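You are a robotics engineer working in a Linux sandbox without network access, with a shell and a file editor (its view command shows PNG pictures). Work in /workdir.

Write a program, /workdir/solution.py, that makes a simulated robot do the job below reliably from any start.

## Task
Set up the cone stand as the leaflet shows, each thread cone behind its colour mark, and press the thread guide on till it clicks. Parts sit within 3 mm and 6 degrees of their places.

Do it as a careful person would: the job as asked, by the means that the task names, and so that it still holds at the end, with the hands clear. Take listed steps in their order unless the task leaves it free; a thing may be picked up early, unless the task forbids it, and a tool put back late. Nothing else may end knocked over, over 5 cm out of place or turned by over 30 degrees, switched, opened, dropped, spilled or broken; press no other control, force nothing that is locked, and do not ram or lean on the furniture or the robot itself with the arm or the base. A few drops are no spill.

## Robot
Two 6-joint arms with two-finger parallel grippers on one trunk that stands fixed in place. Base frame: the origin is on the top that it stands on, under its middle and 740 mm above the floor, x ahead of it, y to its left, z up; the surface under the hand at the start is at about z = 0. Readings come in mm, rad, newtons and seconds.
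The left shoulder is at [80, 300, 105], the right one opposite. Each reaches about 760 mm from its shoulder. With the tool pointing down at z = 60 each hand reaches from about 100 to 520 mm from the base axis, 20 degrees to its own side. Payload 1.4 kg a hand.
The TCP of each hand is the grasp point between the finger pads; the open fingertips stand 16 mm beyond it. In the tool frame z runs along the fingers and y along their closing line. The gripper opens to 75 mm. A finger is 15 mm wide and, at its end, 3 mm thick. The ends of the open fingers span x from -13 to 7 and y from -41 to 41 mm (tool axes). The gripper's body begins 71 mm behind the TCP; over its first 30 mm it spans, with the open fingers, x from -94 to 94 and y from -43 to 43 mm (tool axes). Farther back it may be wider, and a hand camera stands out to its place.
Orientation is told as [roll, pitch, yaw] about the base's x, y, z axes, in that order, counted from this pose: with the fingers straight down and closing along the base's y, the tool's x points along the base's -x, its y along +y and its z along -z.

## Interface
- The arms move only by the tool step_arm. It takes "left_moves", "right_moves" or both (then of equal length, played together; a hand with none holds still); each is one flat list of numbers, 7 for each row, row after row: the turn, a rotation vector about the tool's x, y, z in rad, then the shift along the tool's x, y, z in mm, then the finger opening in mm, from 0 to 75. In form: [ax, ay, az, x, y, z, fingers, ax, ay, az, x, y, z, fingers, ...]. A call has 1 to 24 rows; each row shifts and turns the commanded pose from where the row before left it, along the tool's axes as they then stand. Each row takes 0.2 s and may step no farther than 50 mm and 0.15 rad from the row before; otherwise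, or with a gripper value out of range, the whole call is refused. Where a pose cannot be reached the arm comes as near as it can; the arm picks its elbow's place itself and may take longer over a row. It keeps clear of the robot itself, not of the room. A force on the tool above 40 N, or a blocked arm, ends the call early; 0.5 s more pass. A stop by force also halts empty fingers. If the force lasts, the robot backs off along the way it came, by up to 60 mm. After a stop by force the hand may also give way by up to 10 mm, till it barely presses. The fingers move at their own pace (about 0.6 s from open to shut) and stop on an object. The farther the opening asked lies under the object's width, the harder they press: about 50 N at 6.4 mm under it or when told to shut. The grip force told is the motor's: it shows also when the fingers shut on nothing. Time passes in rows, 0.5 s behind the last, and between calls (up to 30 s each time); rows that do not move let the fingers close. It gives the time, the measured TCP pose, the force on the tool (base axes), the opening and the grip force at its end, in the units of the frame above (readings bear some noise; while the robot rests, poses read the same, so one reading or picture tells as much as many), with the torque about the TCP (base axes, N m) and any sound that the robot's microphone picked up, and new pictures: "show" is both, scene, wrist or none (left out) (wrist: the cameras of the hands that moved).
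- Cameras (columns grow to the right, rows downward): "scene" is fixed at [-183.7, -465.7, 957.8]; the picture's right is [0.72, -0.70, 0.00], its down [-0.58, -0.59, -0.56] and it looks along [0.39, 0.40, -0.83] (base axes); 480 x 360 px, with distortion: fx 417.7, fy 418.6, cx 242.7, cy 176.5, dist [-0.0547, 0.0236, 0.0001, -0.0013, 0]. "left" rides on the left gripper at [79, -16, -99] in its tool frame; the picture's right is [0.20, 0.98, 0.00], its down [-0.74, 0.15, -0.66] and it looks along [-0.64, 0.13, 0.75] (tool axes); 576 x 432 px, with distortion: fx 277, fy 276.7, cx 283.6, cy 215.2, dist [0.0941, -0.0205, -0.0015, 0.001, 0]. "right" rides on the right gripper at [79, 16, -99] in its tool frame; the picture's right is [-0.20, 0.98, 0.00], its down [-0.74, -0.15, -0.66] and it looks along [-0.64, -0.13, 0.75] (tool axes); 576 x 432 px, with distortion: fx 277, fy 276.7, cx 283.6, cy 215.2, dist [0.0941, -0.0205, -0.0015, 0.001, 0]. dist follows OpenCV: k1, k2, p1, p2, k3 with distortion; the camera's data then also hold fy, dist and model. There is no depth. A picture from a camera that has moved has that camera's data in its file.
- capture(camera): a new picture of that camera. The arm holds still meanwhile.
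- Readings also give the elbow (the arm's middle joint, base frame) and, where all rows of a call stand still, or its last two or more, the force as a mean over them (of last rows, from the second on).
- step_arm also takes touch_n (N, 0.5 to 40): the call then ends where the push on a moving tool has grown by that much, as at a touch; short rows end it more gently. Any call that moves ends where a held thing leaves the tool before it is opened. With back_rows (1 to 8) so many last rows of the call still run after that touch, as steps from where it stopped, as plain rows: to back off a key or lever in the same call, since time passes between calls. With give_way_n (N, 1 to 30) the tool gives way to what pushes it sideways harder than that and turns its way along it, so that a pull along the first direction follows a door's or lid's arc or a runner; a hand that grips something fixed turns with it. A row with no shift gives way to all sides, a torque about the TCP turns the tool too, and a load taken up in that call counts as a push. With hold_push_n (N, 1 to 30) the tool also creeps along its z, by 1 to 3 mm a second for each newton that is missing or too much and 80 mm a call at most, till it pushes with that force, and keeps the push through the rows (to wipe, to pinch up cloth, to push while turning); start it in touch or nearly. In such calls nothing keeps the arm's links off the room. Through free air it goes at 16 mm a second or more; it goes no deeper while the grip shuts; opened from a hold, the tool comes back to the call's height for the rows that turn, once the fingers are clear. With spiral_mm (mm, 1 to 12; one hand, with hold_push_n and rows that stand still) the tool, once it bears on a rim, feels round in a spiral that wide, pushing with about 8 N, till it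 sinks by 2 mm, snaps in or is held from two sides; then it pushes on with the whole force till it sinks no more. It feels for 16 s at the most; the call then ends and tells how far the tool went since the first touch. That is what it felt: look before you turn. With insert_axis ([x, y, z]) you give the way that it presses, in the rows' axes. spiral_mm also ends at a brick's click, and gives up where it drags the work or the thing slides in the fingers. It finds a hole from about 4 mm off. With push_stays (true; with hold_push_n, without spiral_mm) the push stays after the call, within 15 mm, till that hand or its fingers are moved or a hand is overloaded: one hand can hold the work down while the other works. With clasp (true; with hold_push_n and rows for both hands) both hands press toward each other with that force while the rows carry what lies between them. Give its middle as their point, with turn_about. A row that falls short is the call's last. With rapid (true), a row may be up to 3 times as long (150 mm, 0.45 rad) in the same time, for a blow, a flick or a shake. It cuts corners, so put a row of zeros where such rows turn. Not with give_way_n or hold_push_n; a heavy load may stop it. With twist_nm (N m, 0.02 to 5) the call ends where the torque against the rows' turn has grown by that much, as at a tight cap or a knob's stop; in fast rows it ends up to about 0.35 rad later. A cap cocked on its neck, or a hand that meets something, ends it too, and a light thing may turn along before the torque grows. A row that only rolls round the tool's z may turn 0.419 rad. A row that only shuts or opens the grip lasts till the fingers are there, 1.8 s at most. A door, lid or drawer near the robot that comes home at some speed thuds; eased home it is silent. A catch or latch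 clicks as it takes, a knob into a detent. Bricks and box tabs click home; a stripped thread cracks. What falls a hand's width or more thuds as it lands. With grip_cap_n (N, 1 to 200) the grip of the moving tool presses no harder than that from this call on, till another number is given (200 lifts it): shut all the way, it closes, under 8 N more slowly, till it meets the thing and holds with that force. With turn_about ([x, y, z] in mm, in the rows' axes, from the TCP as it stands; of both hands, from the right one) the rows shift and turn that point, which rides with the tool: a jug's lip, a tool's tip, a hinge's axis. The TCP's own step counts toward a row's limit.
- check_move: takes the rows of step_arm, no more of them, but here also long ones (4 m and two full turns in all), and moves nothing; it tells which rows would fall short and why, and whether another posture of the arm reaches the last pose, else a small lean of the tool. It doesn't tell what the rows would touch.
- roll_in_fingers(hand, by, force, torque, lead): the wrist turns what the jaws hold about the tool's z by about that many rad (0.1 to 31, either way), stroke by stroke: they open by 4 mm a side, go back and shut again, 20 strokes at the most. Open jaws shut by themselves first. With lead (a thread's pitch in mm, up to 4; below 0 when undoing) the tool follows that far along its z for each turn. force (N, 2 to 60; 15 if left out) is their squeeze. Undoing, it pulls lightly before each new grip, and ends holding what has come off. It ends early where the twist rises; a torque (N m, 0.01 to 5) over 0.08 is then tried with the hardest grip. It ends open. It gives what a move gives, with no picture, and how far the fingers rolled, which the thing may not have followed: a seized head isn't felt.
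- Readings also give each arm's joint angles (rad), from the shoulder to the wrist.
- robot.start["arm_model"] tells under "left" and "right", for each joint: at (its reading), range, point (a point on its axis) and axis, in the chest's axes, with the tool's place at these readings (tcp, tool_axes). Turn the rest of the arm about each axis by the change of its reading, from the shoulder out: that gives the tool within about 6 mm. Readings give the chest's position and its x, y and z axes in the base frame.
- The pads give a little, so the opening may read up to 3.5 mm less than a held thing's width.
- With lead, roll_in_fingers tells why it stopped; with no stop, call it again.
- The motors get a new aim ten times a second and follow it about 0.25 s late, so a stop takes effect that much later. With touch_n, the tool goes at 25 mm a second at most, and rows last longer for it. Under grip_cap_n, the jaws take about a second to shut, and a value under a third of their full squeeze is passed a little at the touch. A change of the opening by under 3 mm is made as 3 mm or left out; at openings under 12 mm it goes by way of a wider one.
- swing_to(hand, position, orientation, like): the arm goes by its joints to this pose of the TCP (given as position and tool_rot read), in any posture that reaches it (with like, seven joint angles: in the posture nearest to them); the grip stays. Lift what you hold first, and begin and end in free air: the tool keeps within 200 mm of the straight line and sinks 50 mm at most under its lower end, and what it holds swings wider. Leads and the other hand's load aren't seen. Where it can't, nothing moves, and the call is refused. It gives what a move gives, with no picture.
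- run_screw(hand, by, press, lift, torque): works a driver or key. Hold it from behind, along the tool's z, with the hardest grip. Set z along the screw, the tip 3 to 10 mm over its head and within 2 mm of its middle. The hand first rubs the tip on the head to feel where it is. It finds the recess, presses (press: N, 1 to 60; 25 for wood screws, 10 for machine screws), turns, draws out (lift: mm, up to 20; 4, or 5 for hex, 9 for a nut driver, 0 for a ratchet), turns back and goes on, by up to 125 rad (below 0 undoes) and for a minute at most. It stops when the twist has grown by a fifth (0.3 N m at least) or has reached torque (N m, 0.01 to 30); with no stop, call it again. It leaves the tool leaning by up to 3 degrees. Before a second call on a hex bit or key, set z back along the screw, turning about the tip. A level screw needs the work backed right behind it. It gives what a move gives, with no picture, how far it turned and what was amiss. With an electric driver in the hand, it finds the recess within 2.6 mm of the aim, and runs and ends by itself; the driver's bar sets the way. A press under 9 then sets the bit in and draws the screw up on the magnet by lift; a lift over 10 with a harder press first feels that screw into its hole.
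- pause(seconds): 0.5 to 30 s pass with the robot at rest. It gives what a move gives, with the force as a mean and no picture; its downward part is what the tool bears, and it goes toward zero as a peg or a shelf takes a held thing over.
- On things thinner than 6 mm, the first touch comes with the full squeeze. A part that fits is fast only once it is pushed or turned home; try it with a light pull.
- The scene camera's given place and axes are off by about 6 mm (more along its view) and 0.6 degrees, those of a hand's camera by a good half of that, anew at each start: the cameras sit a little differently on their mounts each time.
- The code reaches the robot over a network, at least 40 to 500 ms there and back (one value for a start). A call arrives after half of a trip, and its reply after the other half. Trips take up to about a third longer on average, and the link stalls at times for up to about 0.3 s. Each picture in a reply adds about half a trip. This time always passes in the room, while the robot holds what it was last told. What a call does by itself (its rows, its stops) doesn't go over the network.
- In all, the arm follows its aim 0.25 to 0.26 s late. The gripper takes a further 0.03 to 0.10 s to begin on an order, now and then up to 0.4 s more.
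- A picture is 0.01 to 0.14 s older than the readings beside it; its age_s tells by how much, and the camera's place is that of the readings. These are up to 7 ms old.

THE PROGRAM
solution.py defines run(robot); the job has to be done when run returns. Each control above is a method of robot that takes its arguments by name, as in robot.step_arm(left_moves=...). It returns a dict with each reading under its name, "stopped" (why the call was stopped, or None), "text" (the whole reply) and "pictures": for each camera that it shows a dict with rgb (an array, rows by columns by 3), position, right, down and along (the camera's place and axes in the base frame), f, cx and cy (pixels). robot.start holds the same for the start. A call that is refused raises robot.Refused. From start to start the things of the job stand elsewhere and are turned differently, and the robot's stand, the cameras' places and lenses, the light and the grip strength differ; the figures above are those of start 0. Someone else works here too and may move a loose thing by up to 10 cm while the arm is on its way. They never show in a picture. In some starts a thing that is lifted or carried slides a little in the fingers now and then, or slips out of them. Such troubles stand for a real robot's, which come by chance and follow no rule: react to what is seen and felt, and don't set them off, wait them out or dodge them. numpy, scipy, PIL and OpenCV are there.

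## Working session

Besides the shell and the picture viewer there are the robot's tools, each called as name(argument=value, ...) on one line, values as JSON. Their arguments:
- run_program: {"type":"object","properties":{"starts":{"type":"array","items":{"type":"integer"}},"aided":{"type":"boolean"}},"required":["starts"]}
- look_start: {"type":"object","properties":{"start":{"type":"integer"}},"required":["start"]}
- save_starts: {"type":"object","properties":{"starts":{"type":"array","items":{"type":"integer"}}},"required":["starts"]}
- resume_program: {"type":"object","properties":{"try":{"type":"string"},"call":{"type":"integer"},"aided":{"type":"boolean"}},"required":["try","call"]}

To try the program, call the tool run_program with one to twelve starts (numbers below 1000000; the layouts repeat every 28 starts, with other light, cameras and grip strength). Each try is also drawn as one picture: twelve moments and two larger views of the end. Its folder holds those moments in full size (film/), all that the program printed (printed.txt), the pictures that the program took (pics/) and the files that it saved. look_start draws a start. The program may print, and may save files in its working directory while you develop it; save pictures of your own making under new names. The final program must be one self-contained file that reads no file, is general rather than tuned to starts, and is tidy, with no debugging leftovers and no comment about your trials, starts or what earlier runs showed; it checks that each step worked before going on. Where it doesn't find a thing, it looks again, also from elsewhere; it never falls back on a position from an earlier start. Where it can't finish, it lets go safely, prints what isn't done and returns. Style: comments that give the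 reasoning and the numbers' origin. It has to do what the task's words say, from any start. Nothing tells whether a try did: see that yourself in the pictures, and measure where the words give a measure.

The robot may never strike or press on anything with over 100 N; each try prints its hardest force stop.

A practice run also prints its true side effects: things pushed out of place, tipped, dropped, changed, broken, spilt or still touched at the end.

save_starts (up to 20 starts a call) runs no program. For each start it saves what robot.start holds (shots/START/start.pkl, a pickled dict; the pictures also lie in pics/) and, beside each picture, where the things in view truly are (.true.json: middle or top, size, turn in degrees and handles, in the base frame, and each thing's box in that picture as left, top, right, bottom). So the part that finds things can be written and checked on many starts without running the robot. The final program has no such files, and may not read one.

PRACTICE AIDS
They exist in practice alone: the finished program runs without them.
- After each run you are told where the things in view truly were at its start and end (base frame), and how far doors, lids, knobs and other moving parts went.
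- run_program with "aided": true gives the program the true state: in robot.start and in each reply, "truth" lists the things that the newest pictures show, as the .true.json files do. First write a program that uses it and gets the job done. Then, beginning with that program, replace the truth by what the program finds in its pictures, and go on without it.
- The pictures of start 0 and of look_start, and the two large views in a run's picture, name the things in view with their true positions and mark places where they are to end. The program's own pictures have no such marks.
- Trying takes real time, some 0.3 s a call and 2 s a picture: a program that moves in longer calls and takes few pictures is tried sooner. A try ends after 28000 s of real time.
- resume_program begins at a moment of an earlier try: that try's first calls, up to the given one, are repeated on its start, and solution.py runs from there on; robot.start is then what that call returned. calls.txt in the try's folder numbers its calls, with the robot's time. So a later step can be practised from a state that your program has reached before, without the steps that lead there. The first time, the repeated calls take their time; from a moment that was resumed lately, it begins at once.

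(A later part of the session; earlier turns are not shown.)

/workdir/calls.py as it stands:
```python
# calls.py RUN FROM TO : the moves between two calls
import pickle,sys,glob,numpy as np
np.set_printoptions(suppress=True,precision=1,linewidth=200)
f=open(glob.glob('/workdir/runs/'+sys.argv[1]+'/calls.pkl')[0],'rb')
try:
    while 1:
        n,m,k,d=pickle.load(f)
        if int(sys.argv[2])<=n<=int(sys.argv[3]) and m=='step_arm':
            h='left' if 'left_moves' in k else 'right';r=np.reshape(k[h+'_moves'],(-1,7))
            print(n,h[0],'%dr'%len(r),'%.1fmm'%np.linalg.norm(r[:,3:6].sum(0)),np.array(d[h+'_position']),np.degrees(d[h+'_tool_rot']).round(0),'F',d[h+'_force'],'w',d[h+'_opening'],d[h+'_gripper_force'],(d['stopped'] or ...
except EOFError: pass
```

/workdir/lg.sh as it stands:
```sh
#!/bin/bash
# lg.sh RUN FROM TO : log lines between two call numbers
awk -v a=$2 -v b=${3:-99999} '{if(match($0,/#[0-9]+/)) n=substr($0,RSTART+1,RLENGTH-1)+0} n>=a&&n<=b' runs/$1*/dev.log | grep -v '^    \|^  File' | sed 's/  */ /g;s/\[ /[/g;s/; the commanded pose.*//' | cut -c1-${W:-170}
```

View /workdir/runs/034_start279/film.png

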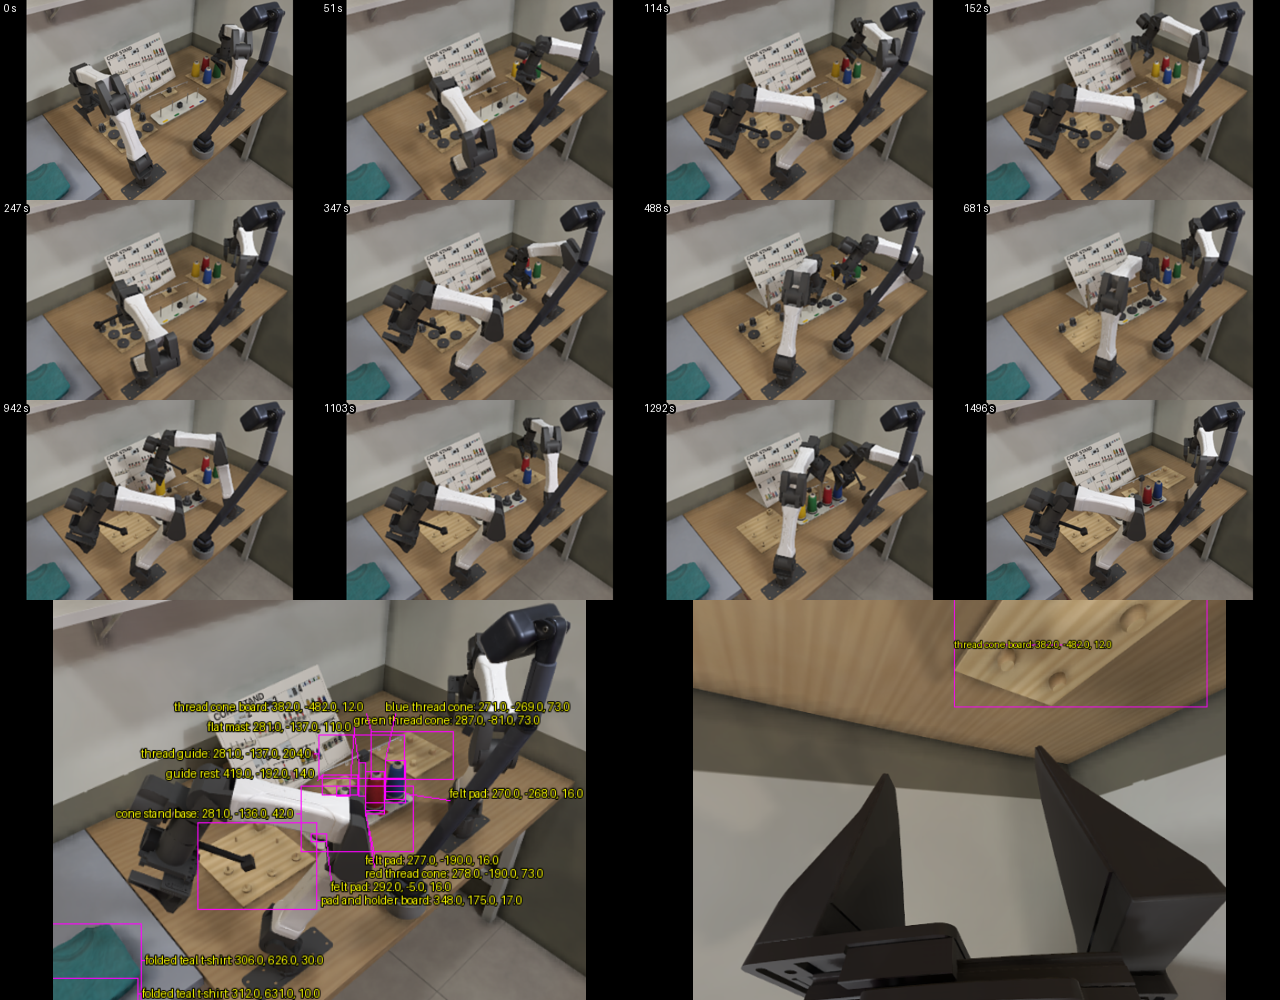

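```bash
cd /workdir; W=200 ./lg.sh 034_start252 112 150 | grep -v ' appr .* short 0.0'; echo; W=200 ./lg.sh 034_start262 350 385 | grep -v ' appr .* short 0.0'; echo; W=200 ./lg.sh 034_start265 552 620 | grep -v ' appr .* short 0.0'; for r in 255 279; do echo; grep -B7 -A7 'NOT ENT' runs/034_start$r/dev.log | sed 's/  */ /g' | cut -c1-190| grep -v ' appr .* short 0.0'; done
```

```text
 #112 l 24r [257.2 339.1 80.9] F [0.9, 0.8, -0.1] w 49.0 4.0 stopped in row 3 (left hand): the held thing left the tool
 #113 l 24r [257.2 339.3 80.9] F [-0.4, 0.6, 0.5] w 49.0 4.5 stopped in row 1 (left hand): the held thing left the tool
 #114 l 24r [265.8 330.9 94.7] F [0.2, 1.2, -1.3] w 49.0 4.5 stopped in row 3 (left hand): the held thing left the tool
 #115 l 24r [268.4 329.5 101.1] F [-1.1, 1.9, -2.0] w 49.0 4.6 stopped in row 3 (left hand): the held thing left the tool
 #116 l 24r [273.8 324.1 110.7] F [0.3, -1.0, -1.6] w 49.0 4.0 stopped in row 2 (left hand): the held thing left the tool
 #117 l 24r [279.7 317.1 125. ] F [-1.6, -1.0, -0.1] w 49.0 3.7 stopped in row 2 (left hand): the held thing left the tool
 #118 l 24r [286.4 307. 147. ] F [0.5, 0.2, 1.4] w 49.0 4.3 stopped in row 3 (left hand): the held thing left the tool
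 #119 l 24r [286.7 304.7 148.4] F [-0.8, 1.4, -0.3] w 49.0 4.5 stopped in row 2 (left hand): the held thing left the tool
 #120 l 24r [287. 304.7 149.5] F [-0.7, 0.5, 0.3] w 49.0 4.0 stopped in row 2 (left hand): the held thing left the tool
 #121 l 24r [287.7 304.5 149.5] F [0.5, 1.5, 0.6] w 49.0 4.3 stopped in row 2 (left hand): the held thing left the tool
 #122 l 24r [287. 305.7 147.7] F [-0.1, -0.6, 1.4] w 49.0 4.4 stopped in row 2 (left hand): the held thing left the tool
!! #122 Setback: the left arm stopped in row 2 (left hand): the held thing left the tool
 #123 l 3r [287. 305.4 147.7] F [1.7, -0.3, -0.2] w 49.0 4.4 stopped in row 3 (left hand): the held thing left the tool
 #124 r 3r [189.2 -444.3 226.7] F [-0.2, -0.4, 0.0] w 69.1 0.1 stopped in row 3 (left hand): the held thing left the tool
 see #125 v1 pad d[-0.2 -0.1 0.2] 0.0deg s1.00 n62 at [282.8 308.6 127. ] 
 watcher True 1.2s
 see #131 v2 base d[-1.2 -0.5 -1.1] 0.3deg s0.96 n310 | pad d[0.2 1. 0.4] 1.2deg s0.84 n68 rel [51.1 2.2 109.9] [1.1 0.3] 
 see #137 v2 base d[1.3 0.2 0.6] 0.2deg s0.96 n292 | pad d[0.1 -0. 0. ] 0.3deg s0.78 n61 rel [53.6 -2.3 96.7] [-0.4 0.2] 
 sink #141 ahead -0.2 of 17.2 F [-1.7, 3.3, -1.3]
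 see #143 v2 base d[-0.6 0.3 0.1] 0.2deg s0.94 n297 | pad d[-0.5 -0.1 0.4] 1.6deg s0.68 n53 rel [54.1 -0.5 70.2] [-0.8 1.3] 
 sink #145 ahead 10.5 of 61.2 F [1.8, -0.7, 8.6]
 see #149 v2 base d[1.2 0.4 0.2] 0.2deg s0.89 n470 | pad d[1.8 0. 0.2] 0.2deg s0.92 n72 rel [54.4 0.5 11.9] [-0.1 -0.2] 
== #149 424s felt pad [159. 349. 12.] -> [-54. 0. 12.] left cost 1.5 tilt 5 0.1s

 see #353 v1 cone d[-0.2 0.1 -0. ] 0.4deg s1.00 n101 at [291.6 -476.6 9.1] 
 grip #358 44.2 35.4
 grip #359 44.2 34.9
 see #361 v1 cone d[1. 0.8 -0.2] 0.4deg s0.75 n83 at [289.4 -474. 35.2] 
 #362 r 24r [312.5 -435.6 160.7] F [-0.7, -0.6, 0.3] w 10.9 0.1 stopped in row 5 (right hand): the held thing left the tool
!! #362 Setback: the right arm stopped in row 5 (right hand): the held thing left the tool
stock #384 5 views 1s missing []
== #384 1042s blue thread cone [287. -478. 9.] -> [132. 0. 20.] right cost 0.1 tilt 25 0.2s

 see #555 v1 guide d[-1.7 -0.2 1.8] 4.2deg s0.69 n61 at [374.3 -171.4 9.6] 
 see #557 v1 guide d[0. -0.1 0.2] 0.3deg s0.73 n66 at [374.3 -171.5 9.7] 
 grip #562 3.5 56.7
 grip #563 3.5 57.0
 see #565 v1 guide d[-0.6 -1.6 -0.7] 1.2deg s0.75 n72 at [373.3 -172.7 37.1] 
 #566 r 24r [370.5 -138. 134.3] F [-0.9, -0.5, -1.4] w 0.0 18.7 stopped in row 4 (right hand): the held thing left the tool
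!! #566 Setback: the right arm stopped in row 4 (right hand): the held thing left the tool
stock #588 5 views 3s missing []
== #588 1240s thread guide [361. -150. 18.] -> [0. 0. 190.] right cost 8.1 tilt 16 RELAY [118. 113. 20.] 2.7s
 see #592 v1 guide d[-1. -2.2 1.9] 1.9deg s0.70 n57 at [360.2 -152.2 20.3] 
 grip #598 3.7 57.2
 grip #599 3.7 57.4
 see #601 v1 guide d[-1.1 -1.3 -1.6] 1.9deg s0.91 n77 at [358.7 -152.9 44.2] 
 sink #608 ahead 15.7 of 18.3 F [-0.1, 0.4, 9.5]
 set down #611 [120. 114. 21.]
 see #612 v1 guide d[1.7 0.8 2.2] 2.0deg s0.89 n83 at [98.3 91.4 11.8] 
== #612 1289s thread guide [98. 91. 12.] -> [0. 0. 190.] right cost 2.3 tilt 43 0.1s
 see #615 v1 guide d[-0.4 -0.7 0.5] 1.7deg s0.77 n67 at [97.8 90.8 12.2] 

 see #544 v2 base d[-0. -0.9 0.2] 0.2deg s0.86 n451 | mast d[ 0.4 1.4 -0. ] 0.1deg s0.76 n72 rel [-2. -0.3 62.6] [0.4 0.1] 
 watcher True 0.6s
 see #551 v3 base d[-0.2 -0.2 0.2] 0.2deg s0.85 n814 | mast d[ 0. -0.3 -0.1] 0.3deg s0.80 n136 rel [-0.7 -1.6 52.9] [-0.1 0.4] 
 sink #561 ahead 18.8 of 18.4 F [-0.6, -1.1, 6.3]
 see #563 v2 base d[ 1.1 0.8 -1.2] 0.2deg s0.86 n480 | mast d[ 0.2 -0.1 -0. ] 0.3deg s0.89 n95 rel [ 9.3 -0.7 36.5] [-2.5 -0.7] 
 NOT ENTERED
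 see #566 v2 base d[-0.1 -1. 0.6] 0.1deg s0.87 n488 | mast d[-0. -0.2 1.3] 0.1deg s0.85 n106 rel [ 0.9 -4.6 45.5] [-0.2 0.5] 
 see #569 v2 base d[1.5 0.6 0.2] 0.1deg s0.85 n457 | mast d[ 0. 0.1 -1.2] 0.1deg s0.88 n112 rel [ 1.3 -0.5 62.3] [ 0. -0.2] 
 watcher True 0.4s
 see #575 v3 base d[ 0. -0.4 0.3] 0.1deg s0.86 n749 | mast d[ 0.1 -0.2 0.6] 0.1deg s0.83 n166 rel [-1.9 -0.9 52.4] [0.8 0.2] 
 sink #579 ahead -0.7 of 16.3 F [1.0, -0.8, 0.2]

 see #503 v2 base d[ 0.6 -0.6 0.3] 0.1deg s0.89 n482 | mast d[-0.5 0.4 1.6] 0.4deg s0.86 n111 rel [-3.7 2.8 62.8] [ 0.7 -0.6] 
 watcher True 0.4s
 see #509 v3 base d[ 2.3 0.4 -0.3] 0.1deg s0.89 n752 | mast d[ 0.1 -0.7 0.6] 0.1deg s0.85 n143 rel [ 3. -2. 51.8] [-0.1 0.1] 
 sink #513 ahead 14.2 of 16.3 F [3.0, -2.3, 6.3]
 see #515 v2 base d[-0.6 0.3 -1. ] 0.2deg s0.92 n432 | mast d[ 0.1 0.4 -0.1] 0.1deg s0.85 n66 rel [ 5.8 5.2 41.2] [-1.6 -1.1] 
 NOT ENTERED
 see #518 v2 base d[ 0.8 -0.3 0.6] 0.0deg s0.92 n400 | mast d[-0.1 -0.3 -0.3] 0.1deg s0.82 n78 rel [ 2.3 2.2 52.5] [-0.7 -0.3] 
 see #521 v2 base d[-1.3 -0.7 0.1] 0.2deg s0.90 n400 | mast d[ 0. 0. -0.4] 0.1deg s0.89 n81 rel [-1.1 2.3 63. ] [ 0.1 -0.2] 
 watcher True 0.5s
 see #527 v3 base d[-0.5 -1. 0.2] 0.1deg s0.87 n738 | mast d[-0. -0.4 1.4] 0.3deg s0.90 n114 rel [-2.6 0.4 53.4] [0.2 0.4] 
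 sink #531 ahead 1.0 of 14.5 F [3.5, -6.0, 2.6]
```

```bash
cd /workdir; for r in runs/02[5-7]_* runs/03*; do n=$(grep -c '^ *#.*left the tool' $r/dev.log); [ $n -gt 0 ] && echo "$r $n: $(grep '^ *#.*left the tool' $r/dev.log | sed 's/.*#\([0-9]*\) .* w \([0-9.]*\) \([0-9.-]*\).*/\1:\2,\3/' | tr '\n' ' ' | cut -c1-150)"; done; python3 calls.py 034_start252 104 130 | cut -c1-120
```

```text
runs/025_start120 3: 113:50.0,1.8 114:49.6,0.0 157:48.8,4.8 
runs/025_start126 2: 108:48.6,4.4 180:48.2,5.0 
runs/025_start128 3: 76:48.0,4.1 149:48.0,4.7 432:10.8,0.0 
runs/025_start129 3: 74:48.4,4.6 113:48.2,5.1 151:47.8,4.8 
runs/025_start130 2: 72:49.0,4.4 148:48.6,4.0 
runs/025_start131 1: 131:49.0,3.6 
runs/025_start132 2: 73:48.6,4.1 200:49.3,4.2 
runs/025_start133 3: 152:48.7,0.2 154:48.7,0.1 186:48.7,4.3 
runs/025_start135 3: 80:48.3,4.1 117:48.6,4.1 154:49.0,4.2 
runs/025_start136 2: 131:48.9,4.4 173:48.9,4.2 
runs/025_start138 5: 77:48.7,3.8 114:50.1,2.2 115:49.0,1.0 120:48.7,0.0 153:49.0,4.1 
runs/025_start139 2: 82:48.6,3.6 158:48.8,3.9 
runs/026_start142 1: 294:21.1,0.0 
runs/026_start143 1: 306:0.0,1.3 
runs/026_start147 2: 245:7.9,0.1 307:29.3,0.7 
runs/026_start151 1: 264:9.3,0.1 
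runs/027_start174 1: 168:49.2,3.7 
runs/031_start199 1: 142:49.0,0.4 
runs/031_start203 1: 223:28.7,0.1 
runs/031_start206 1: 264:58.6,0.2 
runs/033_start228 1: 206:49.3,3.7 
runs/033_start243 2: 100:49.2,3.6 179:49.2,3.3 
runs/033_start247 1: 580:0.0,35.5 
runs/034_start252 14: 111:49.0,4.4 112:49.0,4.0 113:49.0,4.5 114:49.0,4.5 115:49.0,4.6 116:49.0,4.0 117:49.0,3.7 118:49.0,4.3 119:49.0,4.5 120:49.0,4.0 121:49.0,4.3 122:49.
runs/034_start261 13: 171:49.2,3.7 172:49.2,3.8 174:49.2,4.5 175:49.2,4.3 176:49.2,4.0 177:49.2,4.2 178:49.2,4.4 179:49.2,4.0 180:49.2,4.1 181:49.2,4.3 182:49.1,4.4 183:49.
runs/034_start262 1: 362:10.9,0.1 
runs/034_start265 1: 566:0.0,18.7 
runs/034_start274 1: 99:49.2,3.9 
104 l 5r 14.0mm [241.7 343.1  45.4] [ -1. -29.  49.] F [-0.7, 0.0, 0.6] w 69.1 0.0  
105 l 3r 7.2mm [243.7 345.5  38.7] [ -1. -30.  48.] F [-0.2, 0.4, 2.6] w 69.1 0.1  
106 l 2r 2.9mm [244.7 347.2  36.1] [ -1. -29.  49.] F [-1.0, 0.3, 0.8] w 69.1 0.1  
107 l 3r 0.0mm [244.7 346.8  35.1] [ -1. -29.  49.] F [0.2, 0.4, 0.5] w 49.3 4.6  
108 l 3r 0.0mm [244.7 346.8  35.1] [ -1. -29.  49.] F [-0.4, -0.3, 0.9] w 49.0 4.1 stopped in row 1 (left hand): the hel
109 l 6r 28.5mm [244.  345.8  62.4] [ -1. -29.  48.] F [-1.8, 2.2, -1.8] w 49.0 4.8  
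111 l 24r 282.1mm [251.  342.3  71.2] [ -3. -30.  48.] F [1.2, 1.0, 1.1] w 49.0 4.4 stopped in row 2 (left hand): the he
112 l 24r 270.8mm [257.2 339.1  80.9] [ -5. -31.  47.] F [0.9, 0.8, -0.1] w 49.0 4.0 stopped in row 3 (left hand): the h
113 l 24r 268.7mm [257.2 339.3  80.9] [ -5. -31.  48.] F [-0.4, 0.6, 0.5] w 49.0 4.5 stopped in row 1 (left hand): the h
114 l 24r 268.8mm [265.8 330.9  94.7] [ -8. -33.  47.] F [0.2, 1.2, -1.3] w 49.0 4.5 stopped in row 3 (left hand): the h
115 l 24r 260.5mm [268.4 329.5 101.1] [ -9. -34.  46.] F [-1.1, 1.9, -2.0] w 49.0 4.6 stopped in row 3 (left hand): the 
116 l 24r 264.3mm [273.8 324.1 110.7] [-11. -35.  45.] F [0.3, -1.0, -1.6] w 49.0 4.0 stopped in row 2 (left hand): the 
117 l 24r 262.8mm [279.7 317.1 125. ] [-13. -36.  45.] F [-1.6, -1.0, -0.1] w 49.0 3.7 stopped in row 2 (left hand): the
118 l 24r 258.2mm [286.4 307.  147. ] [-17. -39.  44.] F [0.5, 0.2, 1.4] w 49.0 4.3 stopped in row 3 (left hand): the he
119 l 24r 248.2mm [286.7 304.7 148.4] [-17. -39.  44.] F [-0.8, 1.4, -0.3] w 49.0 4.5 stopped in row 2 (left hand): the 
120 l 24r 245.8mm [287.  304.7 149.5] [-18. -39.  44.] F [-0.7, 0.5, 0.3] w 49.0 4.0 stopped in row 2 (left hand): the h
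121 l 24r 245.2mm [287.7 304.5 149.5] [-18. -39.  44.] F [0.5, 1.5, 0.6] w 49.0 4.3 stopped in row 2 (left hand): the he
122 l 24r 244.7mm [287.  305.7 147.7] [-17. -39.  44.] F [-0.1, -0.6, 1.4] w 49.0 4.4 stopped in row 2 (left hand): the 
123 l 3r 0.0mm [287.  305.4 147.7] [-17. -39.  44.] F [1.7, -0.3, -0.2] w 49.0 4.4 stopped in row 3 (left hand): the hel
124 r 3r 0.0mm [ 189.2 -444.3  226.7] [  2. -32. -52.] F [-0.2, -0.4, 0.0] w 69.1 0.1 stopped in row 3 (left hand): the 
126 l 24r 216.2mm [292.   99.1 239.9] [  2. -44. -49.] F [-0.9, 0.9, -0.7] w 49.0 4.4  
127 l 21r 280.4mm [ 177.3 -124.8  133.9] [   1.  -29. -118.] F [1.2, -2.1, 1.4] w 49.0 4.1  
128 r 24r 205.8mm [ 234.4 -272.6  127.6] [ 28. -11.  24.] F [-2.9, 1.0, -1.6] w 69.1 0.0  
129 r 1r 5.2mm [ 234.1 -268.9  125. ] [ 29. -10.  25.] F [-0.6, -0.6, 1.1] w 69.1 0.0  
```

```bash
cd /workdir && ls && wc -l src/* && cat build.py && cat devcfg.json
```

```text
__pycache__
bak
build.py
cal0.py
cal1.pkl
cal1.py
cal2.pkl
cal2.py
cal3.py
cal4.py
cal5.py
cal6.py
calls.py
cov.py
dbg.py
det0.py
dev.py
devcfg.json
devhooks.py
devtail.py
dg.sh
drill1.py
drill2.py
e.py
exp1.py
exp_g.py
fake.py
g1.txt
g11.txt
g2.txt
g6.txt
gb.py
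gb2.py
geo.py
grab.py
hand0.py
hand1.py
jq.py
kfit.py
kin.py
lastcall.py
lg.sh
lib.py
lk.py
lk2.py
m.txt
m1.py
m1.txt
m2.py
m2.txt
mall.py
mc.py
mcb.py
ml.py
mont.py
mt.sh
old
oor.py
ovm.py
parts0.py
parts1.py
pics
plantest.py
pr.py
replay.py
runs
s1.txt
s2.txt
setexp.py
shots
solution.py
sq.py
src
st.py
start0
sub.py
surv.py
t.py
t1.py
t2.py
tab.py
top.py
v
vdump.py
vl.py
vs.py
w1.py
w2.py
w3.py
x1.py
z1.py
z2.py
   167 src/a_geometry.py
   315 src/b_arm.py
   301 src/c_vision.py
   237 src/d_things.py
   279 src/e_plans.py
   407 src/f_seeing.py
   356 src/g_job.py
  2062 total
import glob,sys
s=''.join(open(f).read() for f in sorted(glob.glob('/workdir/src/*.py')))
if 'final' not in sys.argv: s+=open('/workdir/devtail.py').read()
open('/workdir/solution.py','w').write(s);compile(s,'solution.py','exec');print(s.count('\n'),'lines')
{"draw":1,"most":12,"secs":4800}
```

```bash
cd /workdir && cat src/b_arm.py
```

```text
# ---------------------------------------------------------------- the arms

DOWNWARD = pose(matrix=np.diag([-1.0, 1.0, -1.0]))    # the tool pose from which roll, pitch and yaw are counted
JOINTS = [0, 1, 3, 4, 5, 6]                           # the third of the seven readings is a fixed joint
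WIDE_OPEN = 75.0


def aimed(yaw, tilt):
    """A tool with a level closing line, its fingers tilted from straight down toward the heading `yaw`."""
    return about(UP, yaw) @ about(Y, -tilt) @ DOWNWARD


def finger_solids(opening):
    """Tip and root of each wedge-shaped finger, in tool axes."""
    waist = [(7.1, 7.45, -11.1), (7.1, 0, -11.1), (-28.5, 0.7, -11.1)]
    tip = np.array([(7, 0, 16), (7, 2.73, 16), (-5.1, 0, 16), (-5.1, 2.73, 16)] + waist)
    root = np.array(waist + [(7.3, 26.8, -58), (7.3, 0, -58), (-72.7, 4.7, -58)])
    return [(s + Y * opening / 2) * (1, side, 1) for side in (1, -1) for s in (tip, root)]


class Chain:
    """An arm's kinematics in closed form: a turntable, three parallel pitch joints and two crossing wrist joints.

    Points in the arm's upright plane are complex numbers (radius - i height), so a pitch is a multiplication.
    """

    def __init__(self, model, chest):
        points = apply(chest, np.array(model["point"])[JOINTS])
        axes = unit(np.array(model["axis"])[JOINTS]) @ chest[:3, :3].T
        tool = chest @ pose(model["tcp"], Rotation.from_matrix(np.transpose(model["tool_axes"])).as_matrix())
        wrist = points[5] + axes[5] * ((points[4] - points[5]) @ axes[5])
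        self.foot = points[0] * (1, 1, 0)
        ahead, nose = np.cross(axes[1], UP), np.cross(tool[:3, 2], axes[1])
        sense = np.sign((axes * [UP, axes[1], axes[1], axes[1], -nose, tool[:3, 2]]).sum(1))    # the arms are mirrored
        flat = (np.vstack([points[1:4], wrist]) - self.foot) @ (ahead - 1j * UP)
        self.shoulder, self.upper, self.fore = flat[0], abs(flat[1] - flat[0]), abs(flat[2] - flat[1])
        self.hand = (flat[3] - flat[2]) / (unit(nose) @ (ahead - 1j * UP))
        self.wrist = apply(inverse(tool), wrist)
        self.limits = np.sort(sense * (np.array(model["range"]).T - model["at"])[:, JOINTS], 0) + self.angles(tool)
        self.limits[0, 2] = 0.3    # a straighter elbow adds no reach worth having and can't be steered finely

    def frames(self, q):
        """Poses of the upper arm, forearm, wrist motor and tool."""
        frame = about(UP, q[..., 0], self.foot)
        frames = []
        for k, link in enumerate((self.shoulder, self.upper, self.fore)):
            frame = frame @ about(Y, q[..., k + 1], (link.real, 0, -link.imag))
            frames.append(frame)
        frame = frame @ about(-X, q[..., 4], (self.hand.real, 0, -self.hand.imag)) @ about(-UP, q[..., 5])
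        return frames + [frame @ DOWNWARD @ pose(-self.wrist)]

    def tool(self, q):
        return self.frames(q)[3]

    def outreach(self, q):
        """How far out the wrist is from the turntable's axis."""
        links = np.exp(1j * np.cumsum(q[..., 1:4], -1)) @ (self.upper, self.fore, self.hand)
        return (self.shoulder + links).real

    def angles(self, tool):
        """Joint angles with the elbow up; out of reach, the elbow comes out straight, which is past its limit."""
        w = apply(tool, self.wrist) - self.foot
        heading = np.arctan2(w[..., 1], w[..., 0])
        m = about(UP, -heading) @ tool @ DOWNWARD
        pitch = np.arctan2(m[..., 0, 2], m[..., 2, 2])
        span = norm(w[..., :2]) - 1j * w[..., 2] - self.shoulder - self.hand * np.exp(1j * pitch)
        elbow = np.arccos(np.clip((abs(span) ** 2 - self.upper ** 2 - self.fore ** 2)
                                  / (2 * self.upper * self.fore), -1, 1))
        shoulder = np.angle(span) - np.angle(self.upper + self.fore * np.exp(1j * elbow))
        return np.stack([heading, shoulder, elbow, pitch - shoulder - elbow, np.arcsin(np.clip(m[..., 1, 2], -1, 1)),
                         -np.arctan2(m[..., 1, 0], m[..., 1, 1])], -1)


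# The palm with its racks, the wrist behind it and the camera with its stalk; all but the racks are grown by 4 mm.
def palm_solids(sign):
    camera = grid((62, 100), (-20 - 16 * sign, 20 - 16 * sign), (-124, -81))
    stalk = np.vstack([camera[camera[:, 2] < -100], grid((-30,), (-12, 12), (-150, -118))])
    return [grid((-99, 10), (-52, 52), (-58, -90)), lathe((36, -90), (36, -200), count=8) - 44 * X, camera, stalk]


LINKS = [grid((115, 295), (-40, 40), (-35, 35)), grid((-35, 280), (-35, 35), (-35, 55)),
         np.vstack([grid((-35, 60), (-38, 38), (35,)), grid((-35, 104), (-38, 38), (-45, -110))])]
HAND_MASS = np.array([-40.0, 0, -100])     # about the middle of the gripper's body

# The robot's own guard keeps a hand farther from the trunk than their shapes would. To check_move it answers as if
# balls round the fingers, palm and camera had to stay out of rods: the beam between the arms and each arm's foot.
GUARDED = np.array([(-21, 0, -26, 53), (-41, 0, -69, 71), (85, 0, -104, 22)], float)       # middle and radius
TRUNK = [((-8, -380, 13), (-8, 380, 13), 51)] + [((45, y, 0), (45, y, 88), 78) for y in (-300, 300)]     # ends and radius

# What an arm's readings may be off by (standard deviations): joint zeros, sag of four joints for 300 mm of lever,
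# the arm's footing, and the camera's mount once that is measured against the fingers.
ERROR_SIZES = np.r_[[3 * DEG] * 6, [0.5 * DEG] * 4, [0.3 * DEG] * 3, [2.0] * 3, [0.2 * DEG] * 3, [0.6] * 3]
STIFFNESS = np.array([80, 80, 80, 10, 10, 10]) * 1000.0    # of the joints, N mm / rad, from lag against force
FINGERTIP = np.array([7.0, 0, 16])         # the lowest corner of fingers that tilt forward
PINCH = np.array([2.0, 0, 10])             # about where the fingers meet the parts
FIRM_PUSH, HARDEST_PUSH = 30, 36           # push fits take up to 30 N, and the arm stops itself at 40
DEAD_BAND = 7.0                            # by how much a command may turn back before the tool follows
TOUCH = 10.0                               # friction alone seldom shows as that much in a slow, straight move
ROW_MM, ROW_RAD = 35.0, 0.12               # well inside the longest row allowed


class Arm:
    """One arm. All poses that go in and out are true poses, as far as `errors` tells them from the readings."""

    def __init__(self, robot, side):
        start = robot.start
        self.robot, self.side, self.sign = robot, side, 1 if side == "left" else -1
        self.chain = Chain(start["arm_model"][side], pose(start["chest position"], np.transpose(start["chest axes"])))
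        self.palm = palm_solids(self.sign)
        self.errors = np.zeros(len(ERROR_SIZES))
        self.opening = WIDE_OPEN
        self.load, self.grip = None, None       # the thing held, and how
        self.heard = ""
        self.note(start)
        self.mount = self.given_mount = inverse(self.reading) @ camera_of(start["pictures"][side])
        self.mount_support = 0.5                # a fit of the fingers must be better than this to count

    def note(self, reply):
        angles = reply[self.side + "_tool_rot"]
        self.reading = pose(reply[self.side + "_position"], Rotation.from_euler("xyz", angles).as_matrix()) @ DOWNWARD
        self.width, self.reply = reply[self.side + "_opening"], reply
        self.heard += str(reply.get("heard", ""))
        return reply

    @property
    def holding(self):
        return self.width > 1.5 and self.reply[self.side + "_gripper_force"] > 1

    def slack(self, q, errors):
        """True minus read joint angles."""
        frames = self.chain.frames(q)
        mass = apply(frames[3], HAND_MASS)
        pivots = [(where(f), f[..., :3, 1]) for f in frames[:3]]
        pivots.append((apply(frames[3], self.chain.wrist), frames[2][..., :3, 0]))
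        levers = np.stack([np.cross(mass - point, axis)[..., 2] for point, axis in pivots], -1)
        result = np.zeros_like(q) + errors[:6]
        result[..., 1:5] += errors[6:10] * levers / 300
        return result

    def footing(self, errors):
        return nudged(pose(self.chain.foot), errors[10:16]) @ pose(-self.chain.foot)

    def true_angles(self, reading, errors):
        q = self.chain.angles(reading)
        return q + self.slack(q, errors)

    def true_camera(self, reading, errors):
        return self.footing(errors) @ self.chain.tool(self.true_angles(reading, errors)) @ nudged(self.mount, errors[16:])

    @property
    def q(self):
        return self.true_angles(self.reading, self.errors)

    @property
    def tool(self):
        return self.tool_at(self.q)

    @property
    def camera(self):
        return self.true_camera(self.reading, self.errors)

    def tool_at(self, q):
        return self.footing(self.errors) @ self.chain.tool(q)

    def angles_for(self, tool):
        return self.chain.angles(inverse(self.footing(self.errors)) @ tool)

    def berth(self, q):
        """How far the hand is from where the robot's own guard would stop it; that is good to some 12 mm."""
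        balls = apply(self.chain.tool(q - self.errors[:6]), GUARDED[:, :3])
        return np.min([norm(balls - balls.clip(a, b)) - radius - GUARDED[:, 3] for a, b, radius in TRUNK], (0, -1))

    def room(self, q):
        """How far the joints stay from their limits, both as they are and as they are read.

        Being well into the guard counts as a limit too. So does a wrist within 55 mm of the turntable's axis: past
        it, the arm may come out turned about.
        """
        low, high = self.chain.limits + np.sort([np.zeros(6), self.errors[:6]], 0)[::-1]
        nearness = np.minimum(self.berth(q) + 20, self.chain.outreach(q) - 55) / self.chain.fore
        return np.minimum(np.minimum(q - low, high - q).min(-1), nearness)

    def strain(self, tool, margin=0.025):
        """A cost for the posture at these tool poses; infinite where they are out of reach."""
        q = self.angles_for(tool)
        room = self.room(q)
        cost = np.maximum(0, 1 - room / 0.2) ** 2 + 4 * np.maximum(0, 1 - room / 0.07) ** 2
        cost += 0.2 * q[..., 4] ** 2 + 0.05 * q[..., 5] ** 2 + np.maximum(0, -2 - self.berth(q)) / 2
        return np.where(room > margin, cost, np.inf)

    def drawn_in(self, heading, radius):
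        """A tool pose over the table's things, close to the arm's foot, from which the camera sees them well."""
        return about(UP, heading, self.chain.foot) @ shifted(aimed(0, 17 * DEG), (radius, 0, 125 + 0.35 * radius))

    def bodies(self, q, opening=None, loaded=True):
        """The solids of the fingers, hand, links and load, at these joint angles."""
        frames = [self.footing(self.errors) @ f for f in self.chain.frames(q)]
        hand = finger_solids(self.width if opening is None else opening) + self.palm
        if loaded and self.load:
            hand = hand + [apply(inverse(self.grip.tool), s) for s in self.load.kind.solids]
        return [apply(frames[3], s) for s in hand] + [apply(f, s) for f, s in zip(frames, LINKS)]

    def load_gap(self, q):
        """How far the load stays from the arm's own upper arm and forearm."""
        frames = self.chain.frames(q)
        load = frames[3] @ inverse(self.grip.tool)
        return np.min([Obstacles([link]).gap([apply(inverse(frame) @ load, s) for s in self.load.kind.solids])
                       for frame, link in zip(frames, LINKS[:2])], 0)

    def steps_along(self, path):
        """Rows through these joint angles.

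        They are steps from the present reading. So whatever the soft joints lag behind their command is kept, and
        each move makes up for what the one before fell short.
        """
        read = path - self.slack(path - self.errors[:6], self.errors)
        poses = np.concatenate([self.reading[None], self.chain.tool(read)])
        steps = []
        for a, b in zip(poses, poses[1:]):
            step = step_between(a, b)
            part = np.concatenate([a[None], between(a, b, int(max(norm(step[:3]) / ROW_RAD, norm(step[3:]) / ROW_MM)) + 1)])
            steps += list(step_between(part[:-1], part[1:]))
        return steps

    def play(self, steps, **options):
        """Sends steps as rows; returns why they were stopped, if they were."""
        for first in range(0, len(steps), 24):
            rows = [float(v) for step in steps[first:first + 24] for v in (*step, self.opening)]
            if self.note(self.robot.step_arm(**{self.side + "_moves": rows}, **options))["stopped"]:
                break
        return self.reply["stopped"]

    def follow(self, path, **options):
        """Goes through these joint angles; tells whether a touch that was asked for ended that early."""
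        for _ in range(12):
            stopped = self.play(self.steps_along(path), **options)
            if not stopped or (options and "left the tool" not in stopped):
                return bool(stopped)
            # Felt that gives way is at times taken for lost. Then the fingers still press on it.
            if "left the tool" not in stopped or not self.holding:
                break
            path = path[norm(path - self.q).argmin():]
        raise Trouble(f"the {self.side} arm {stopped}")

    def slide(self, goal, pace=12.0, **options):
        """Goes straight to a tool pose, `pace` mm a row."""
        step = step_between(self.tool, goal)
        count = int((norm(step[3:]) + 150 * norm(step[:3])) / pace) + 1
        return self.follow(self.angles_for(between(self.tool, goal, count)), **options)

    def approach(self, goal, way, within=1.0):
        """Comes to a tool pose along the direction `way`; returns how far short of it the hand was held up.

        A joint at rest sticks and then jumps, but one that keeps going one way keeps a steady lag. So the rest of
        the way is halved again and again, and each step makes up for the one before.
        """
        lost = 0.0
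        for _ in range(10):
            miss = where(goal) - where(self.tool)
            rest = miss @ way
            if rest < -2 or (rest < 1.5 and norm(miss - rest * way) < within):
                break
            aim = shifted(goal, -max(0, rest / 2 - 2) * way)
            stopped = self.slide(aim, 3.5, touch_n=TOUCH)
            lost += DEAD_BAND if stopped else (where(aim) - where(self.tool)) @ way
            if lost > 1.9 * DEAD_BAND:
                return (where(goal) - where(self.tool)) @ way
        return 0.0

    def sink(self, depth, force=TOUCH):
        """Goes straight down from where the tool is, till it bears on something.

        Returns how far the command has then gone ahead of the tool, which a flat hand's soft wrist may let grow to
        centimetres. A stop at a touch takes that back by itself.
        """
        goal, ahead = where(self.tool)[2] - depth, 0.0
        for _ in range(12):       # friction may hold the tool back or pass for a touch, but not twice at one place
            before = where(self.tool)
            stopped = self.slide(shifted(self.tool, (goal - before[2]) * UP), 4.0, touch_n=force)
            moved, rest = where(self.tool) - before, where(self.tool)[2] - goal
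            ahead = 0.0 if stopped else ahead + rest
            if -moved[2] < max(2, norm(moved[:2])) or rest < 4:      # a hand that is held up also swerves
                break
        return ahead

    def yielding(self, q):
        """How far each joint gives way, for each newton with which the fingertips press straight down."""
        heights = apply(self.tool_at(q[..., None, :] + 1e-4 * np.eye(7, 6, -1)), FINGERTIP)[..., 2]
        return (heights[..., :1] - heights[..., 1:]) / 1e-4 / STIFFNESS

    def press(self, done):
        """Presses down on what the fingertips touch, 3 N more at a time, till done() holds; then eases off.

        A command that merely went down would also push sideways, since the wrist is softer than the arm. So each
        joint's command goes ahead by just what that joint will give way.
        """
        ramp = self.chain.tool(self.chain.angles(self.reading) + np.outer(np.arange(HARDEST_PUSH + 1), self.yielding(self.q)))
        for level in range(3, HARDEST_PUSH + 1, 3):
            if self.play(step_between(ramp[level - 3:level], ramp[level - 2:level + 1])):
                raise Trouble(f"the {self.side} arm {self.reply['stopped']}")
            force = np.array(self.reply[self.side + "_force"])
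            if done() or force[2] > HARDEST_PUSH - 3 or force[2] < 0.6 * level - 4 or norm(force[:2]) > 8:
                break
        self.play(step_between(ramp[level:0:-1], ramp[level - 1::-1]))

    def fingers(self, opening, **options):
        self.opening = float(min(opening, WIDE_OPEN))
        self.play([np.zeros(6)] * 3, **options)


def camera_of(picture):
    axes = np.transpose([picture["right"], picture["down"], picture["along"]])
    return pose(picture["position"], Rotation.from_matrix(axes).as_matrix())
```

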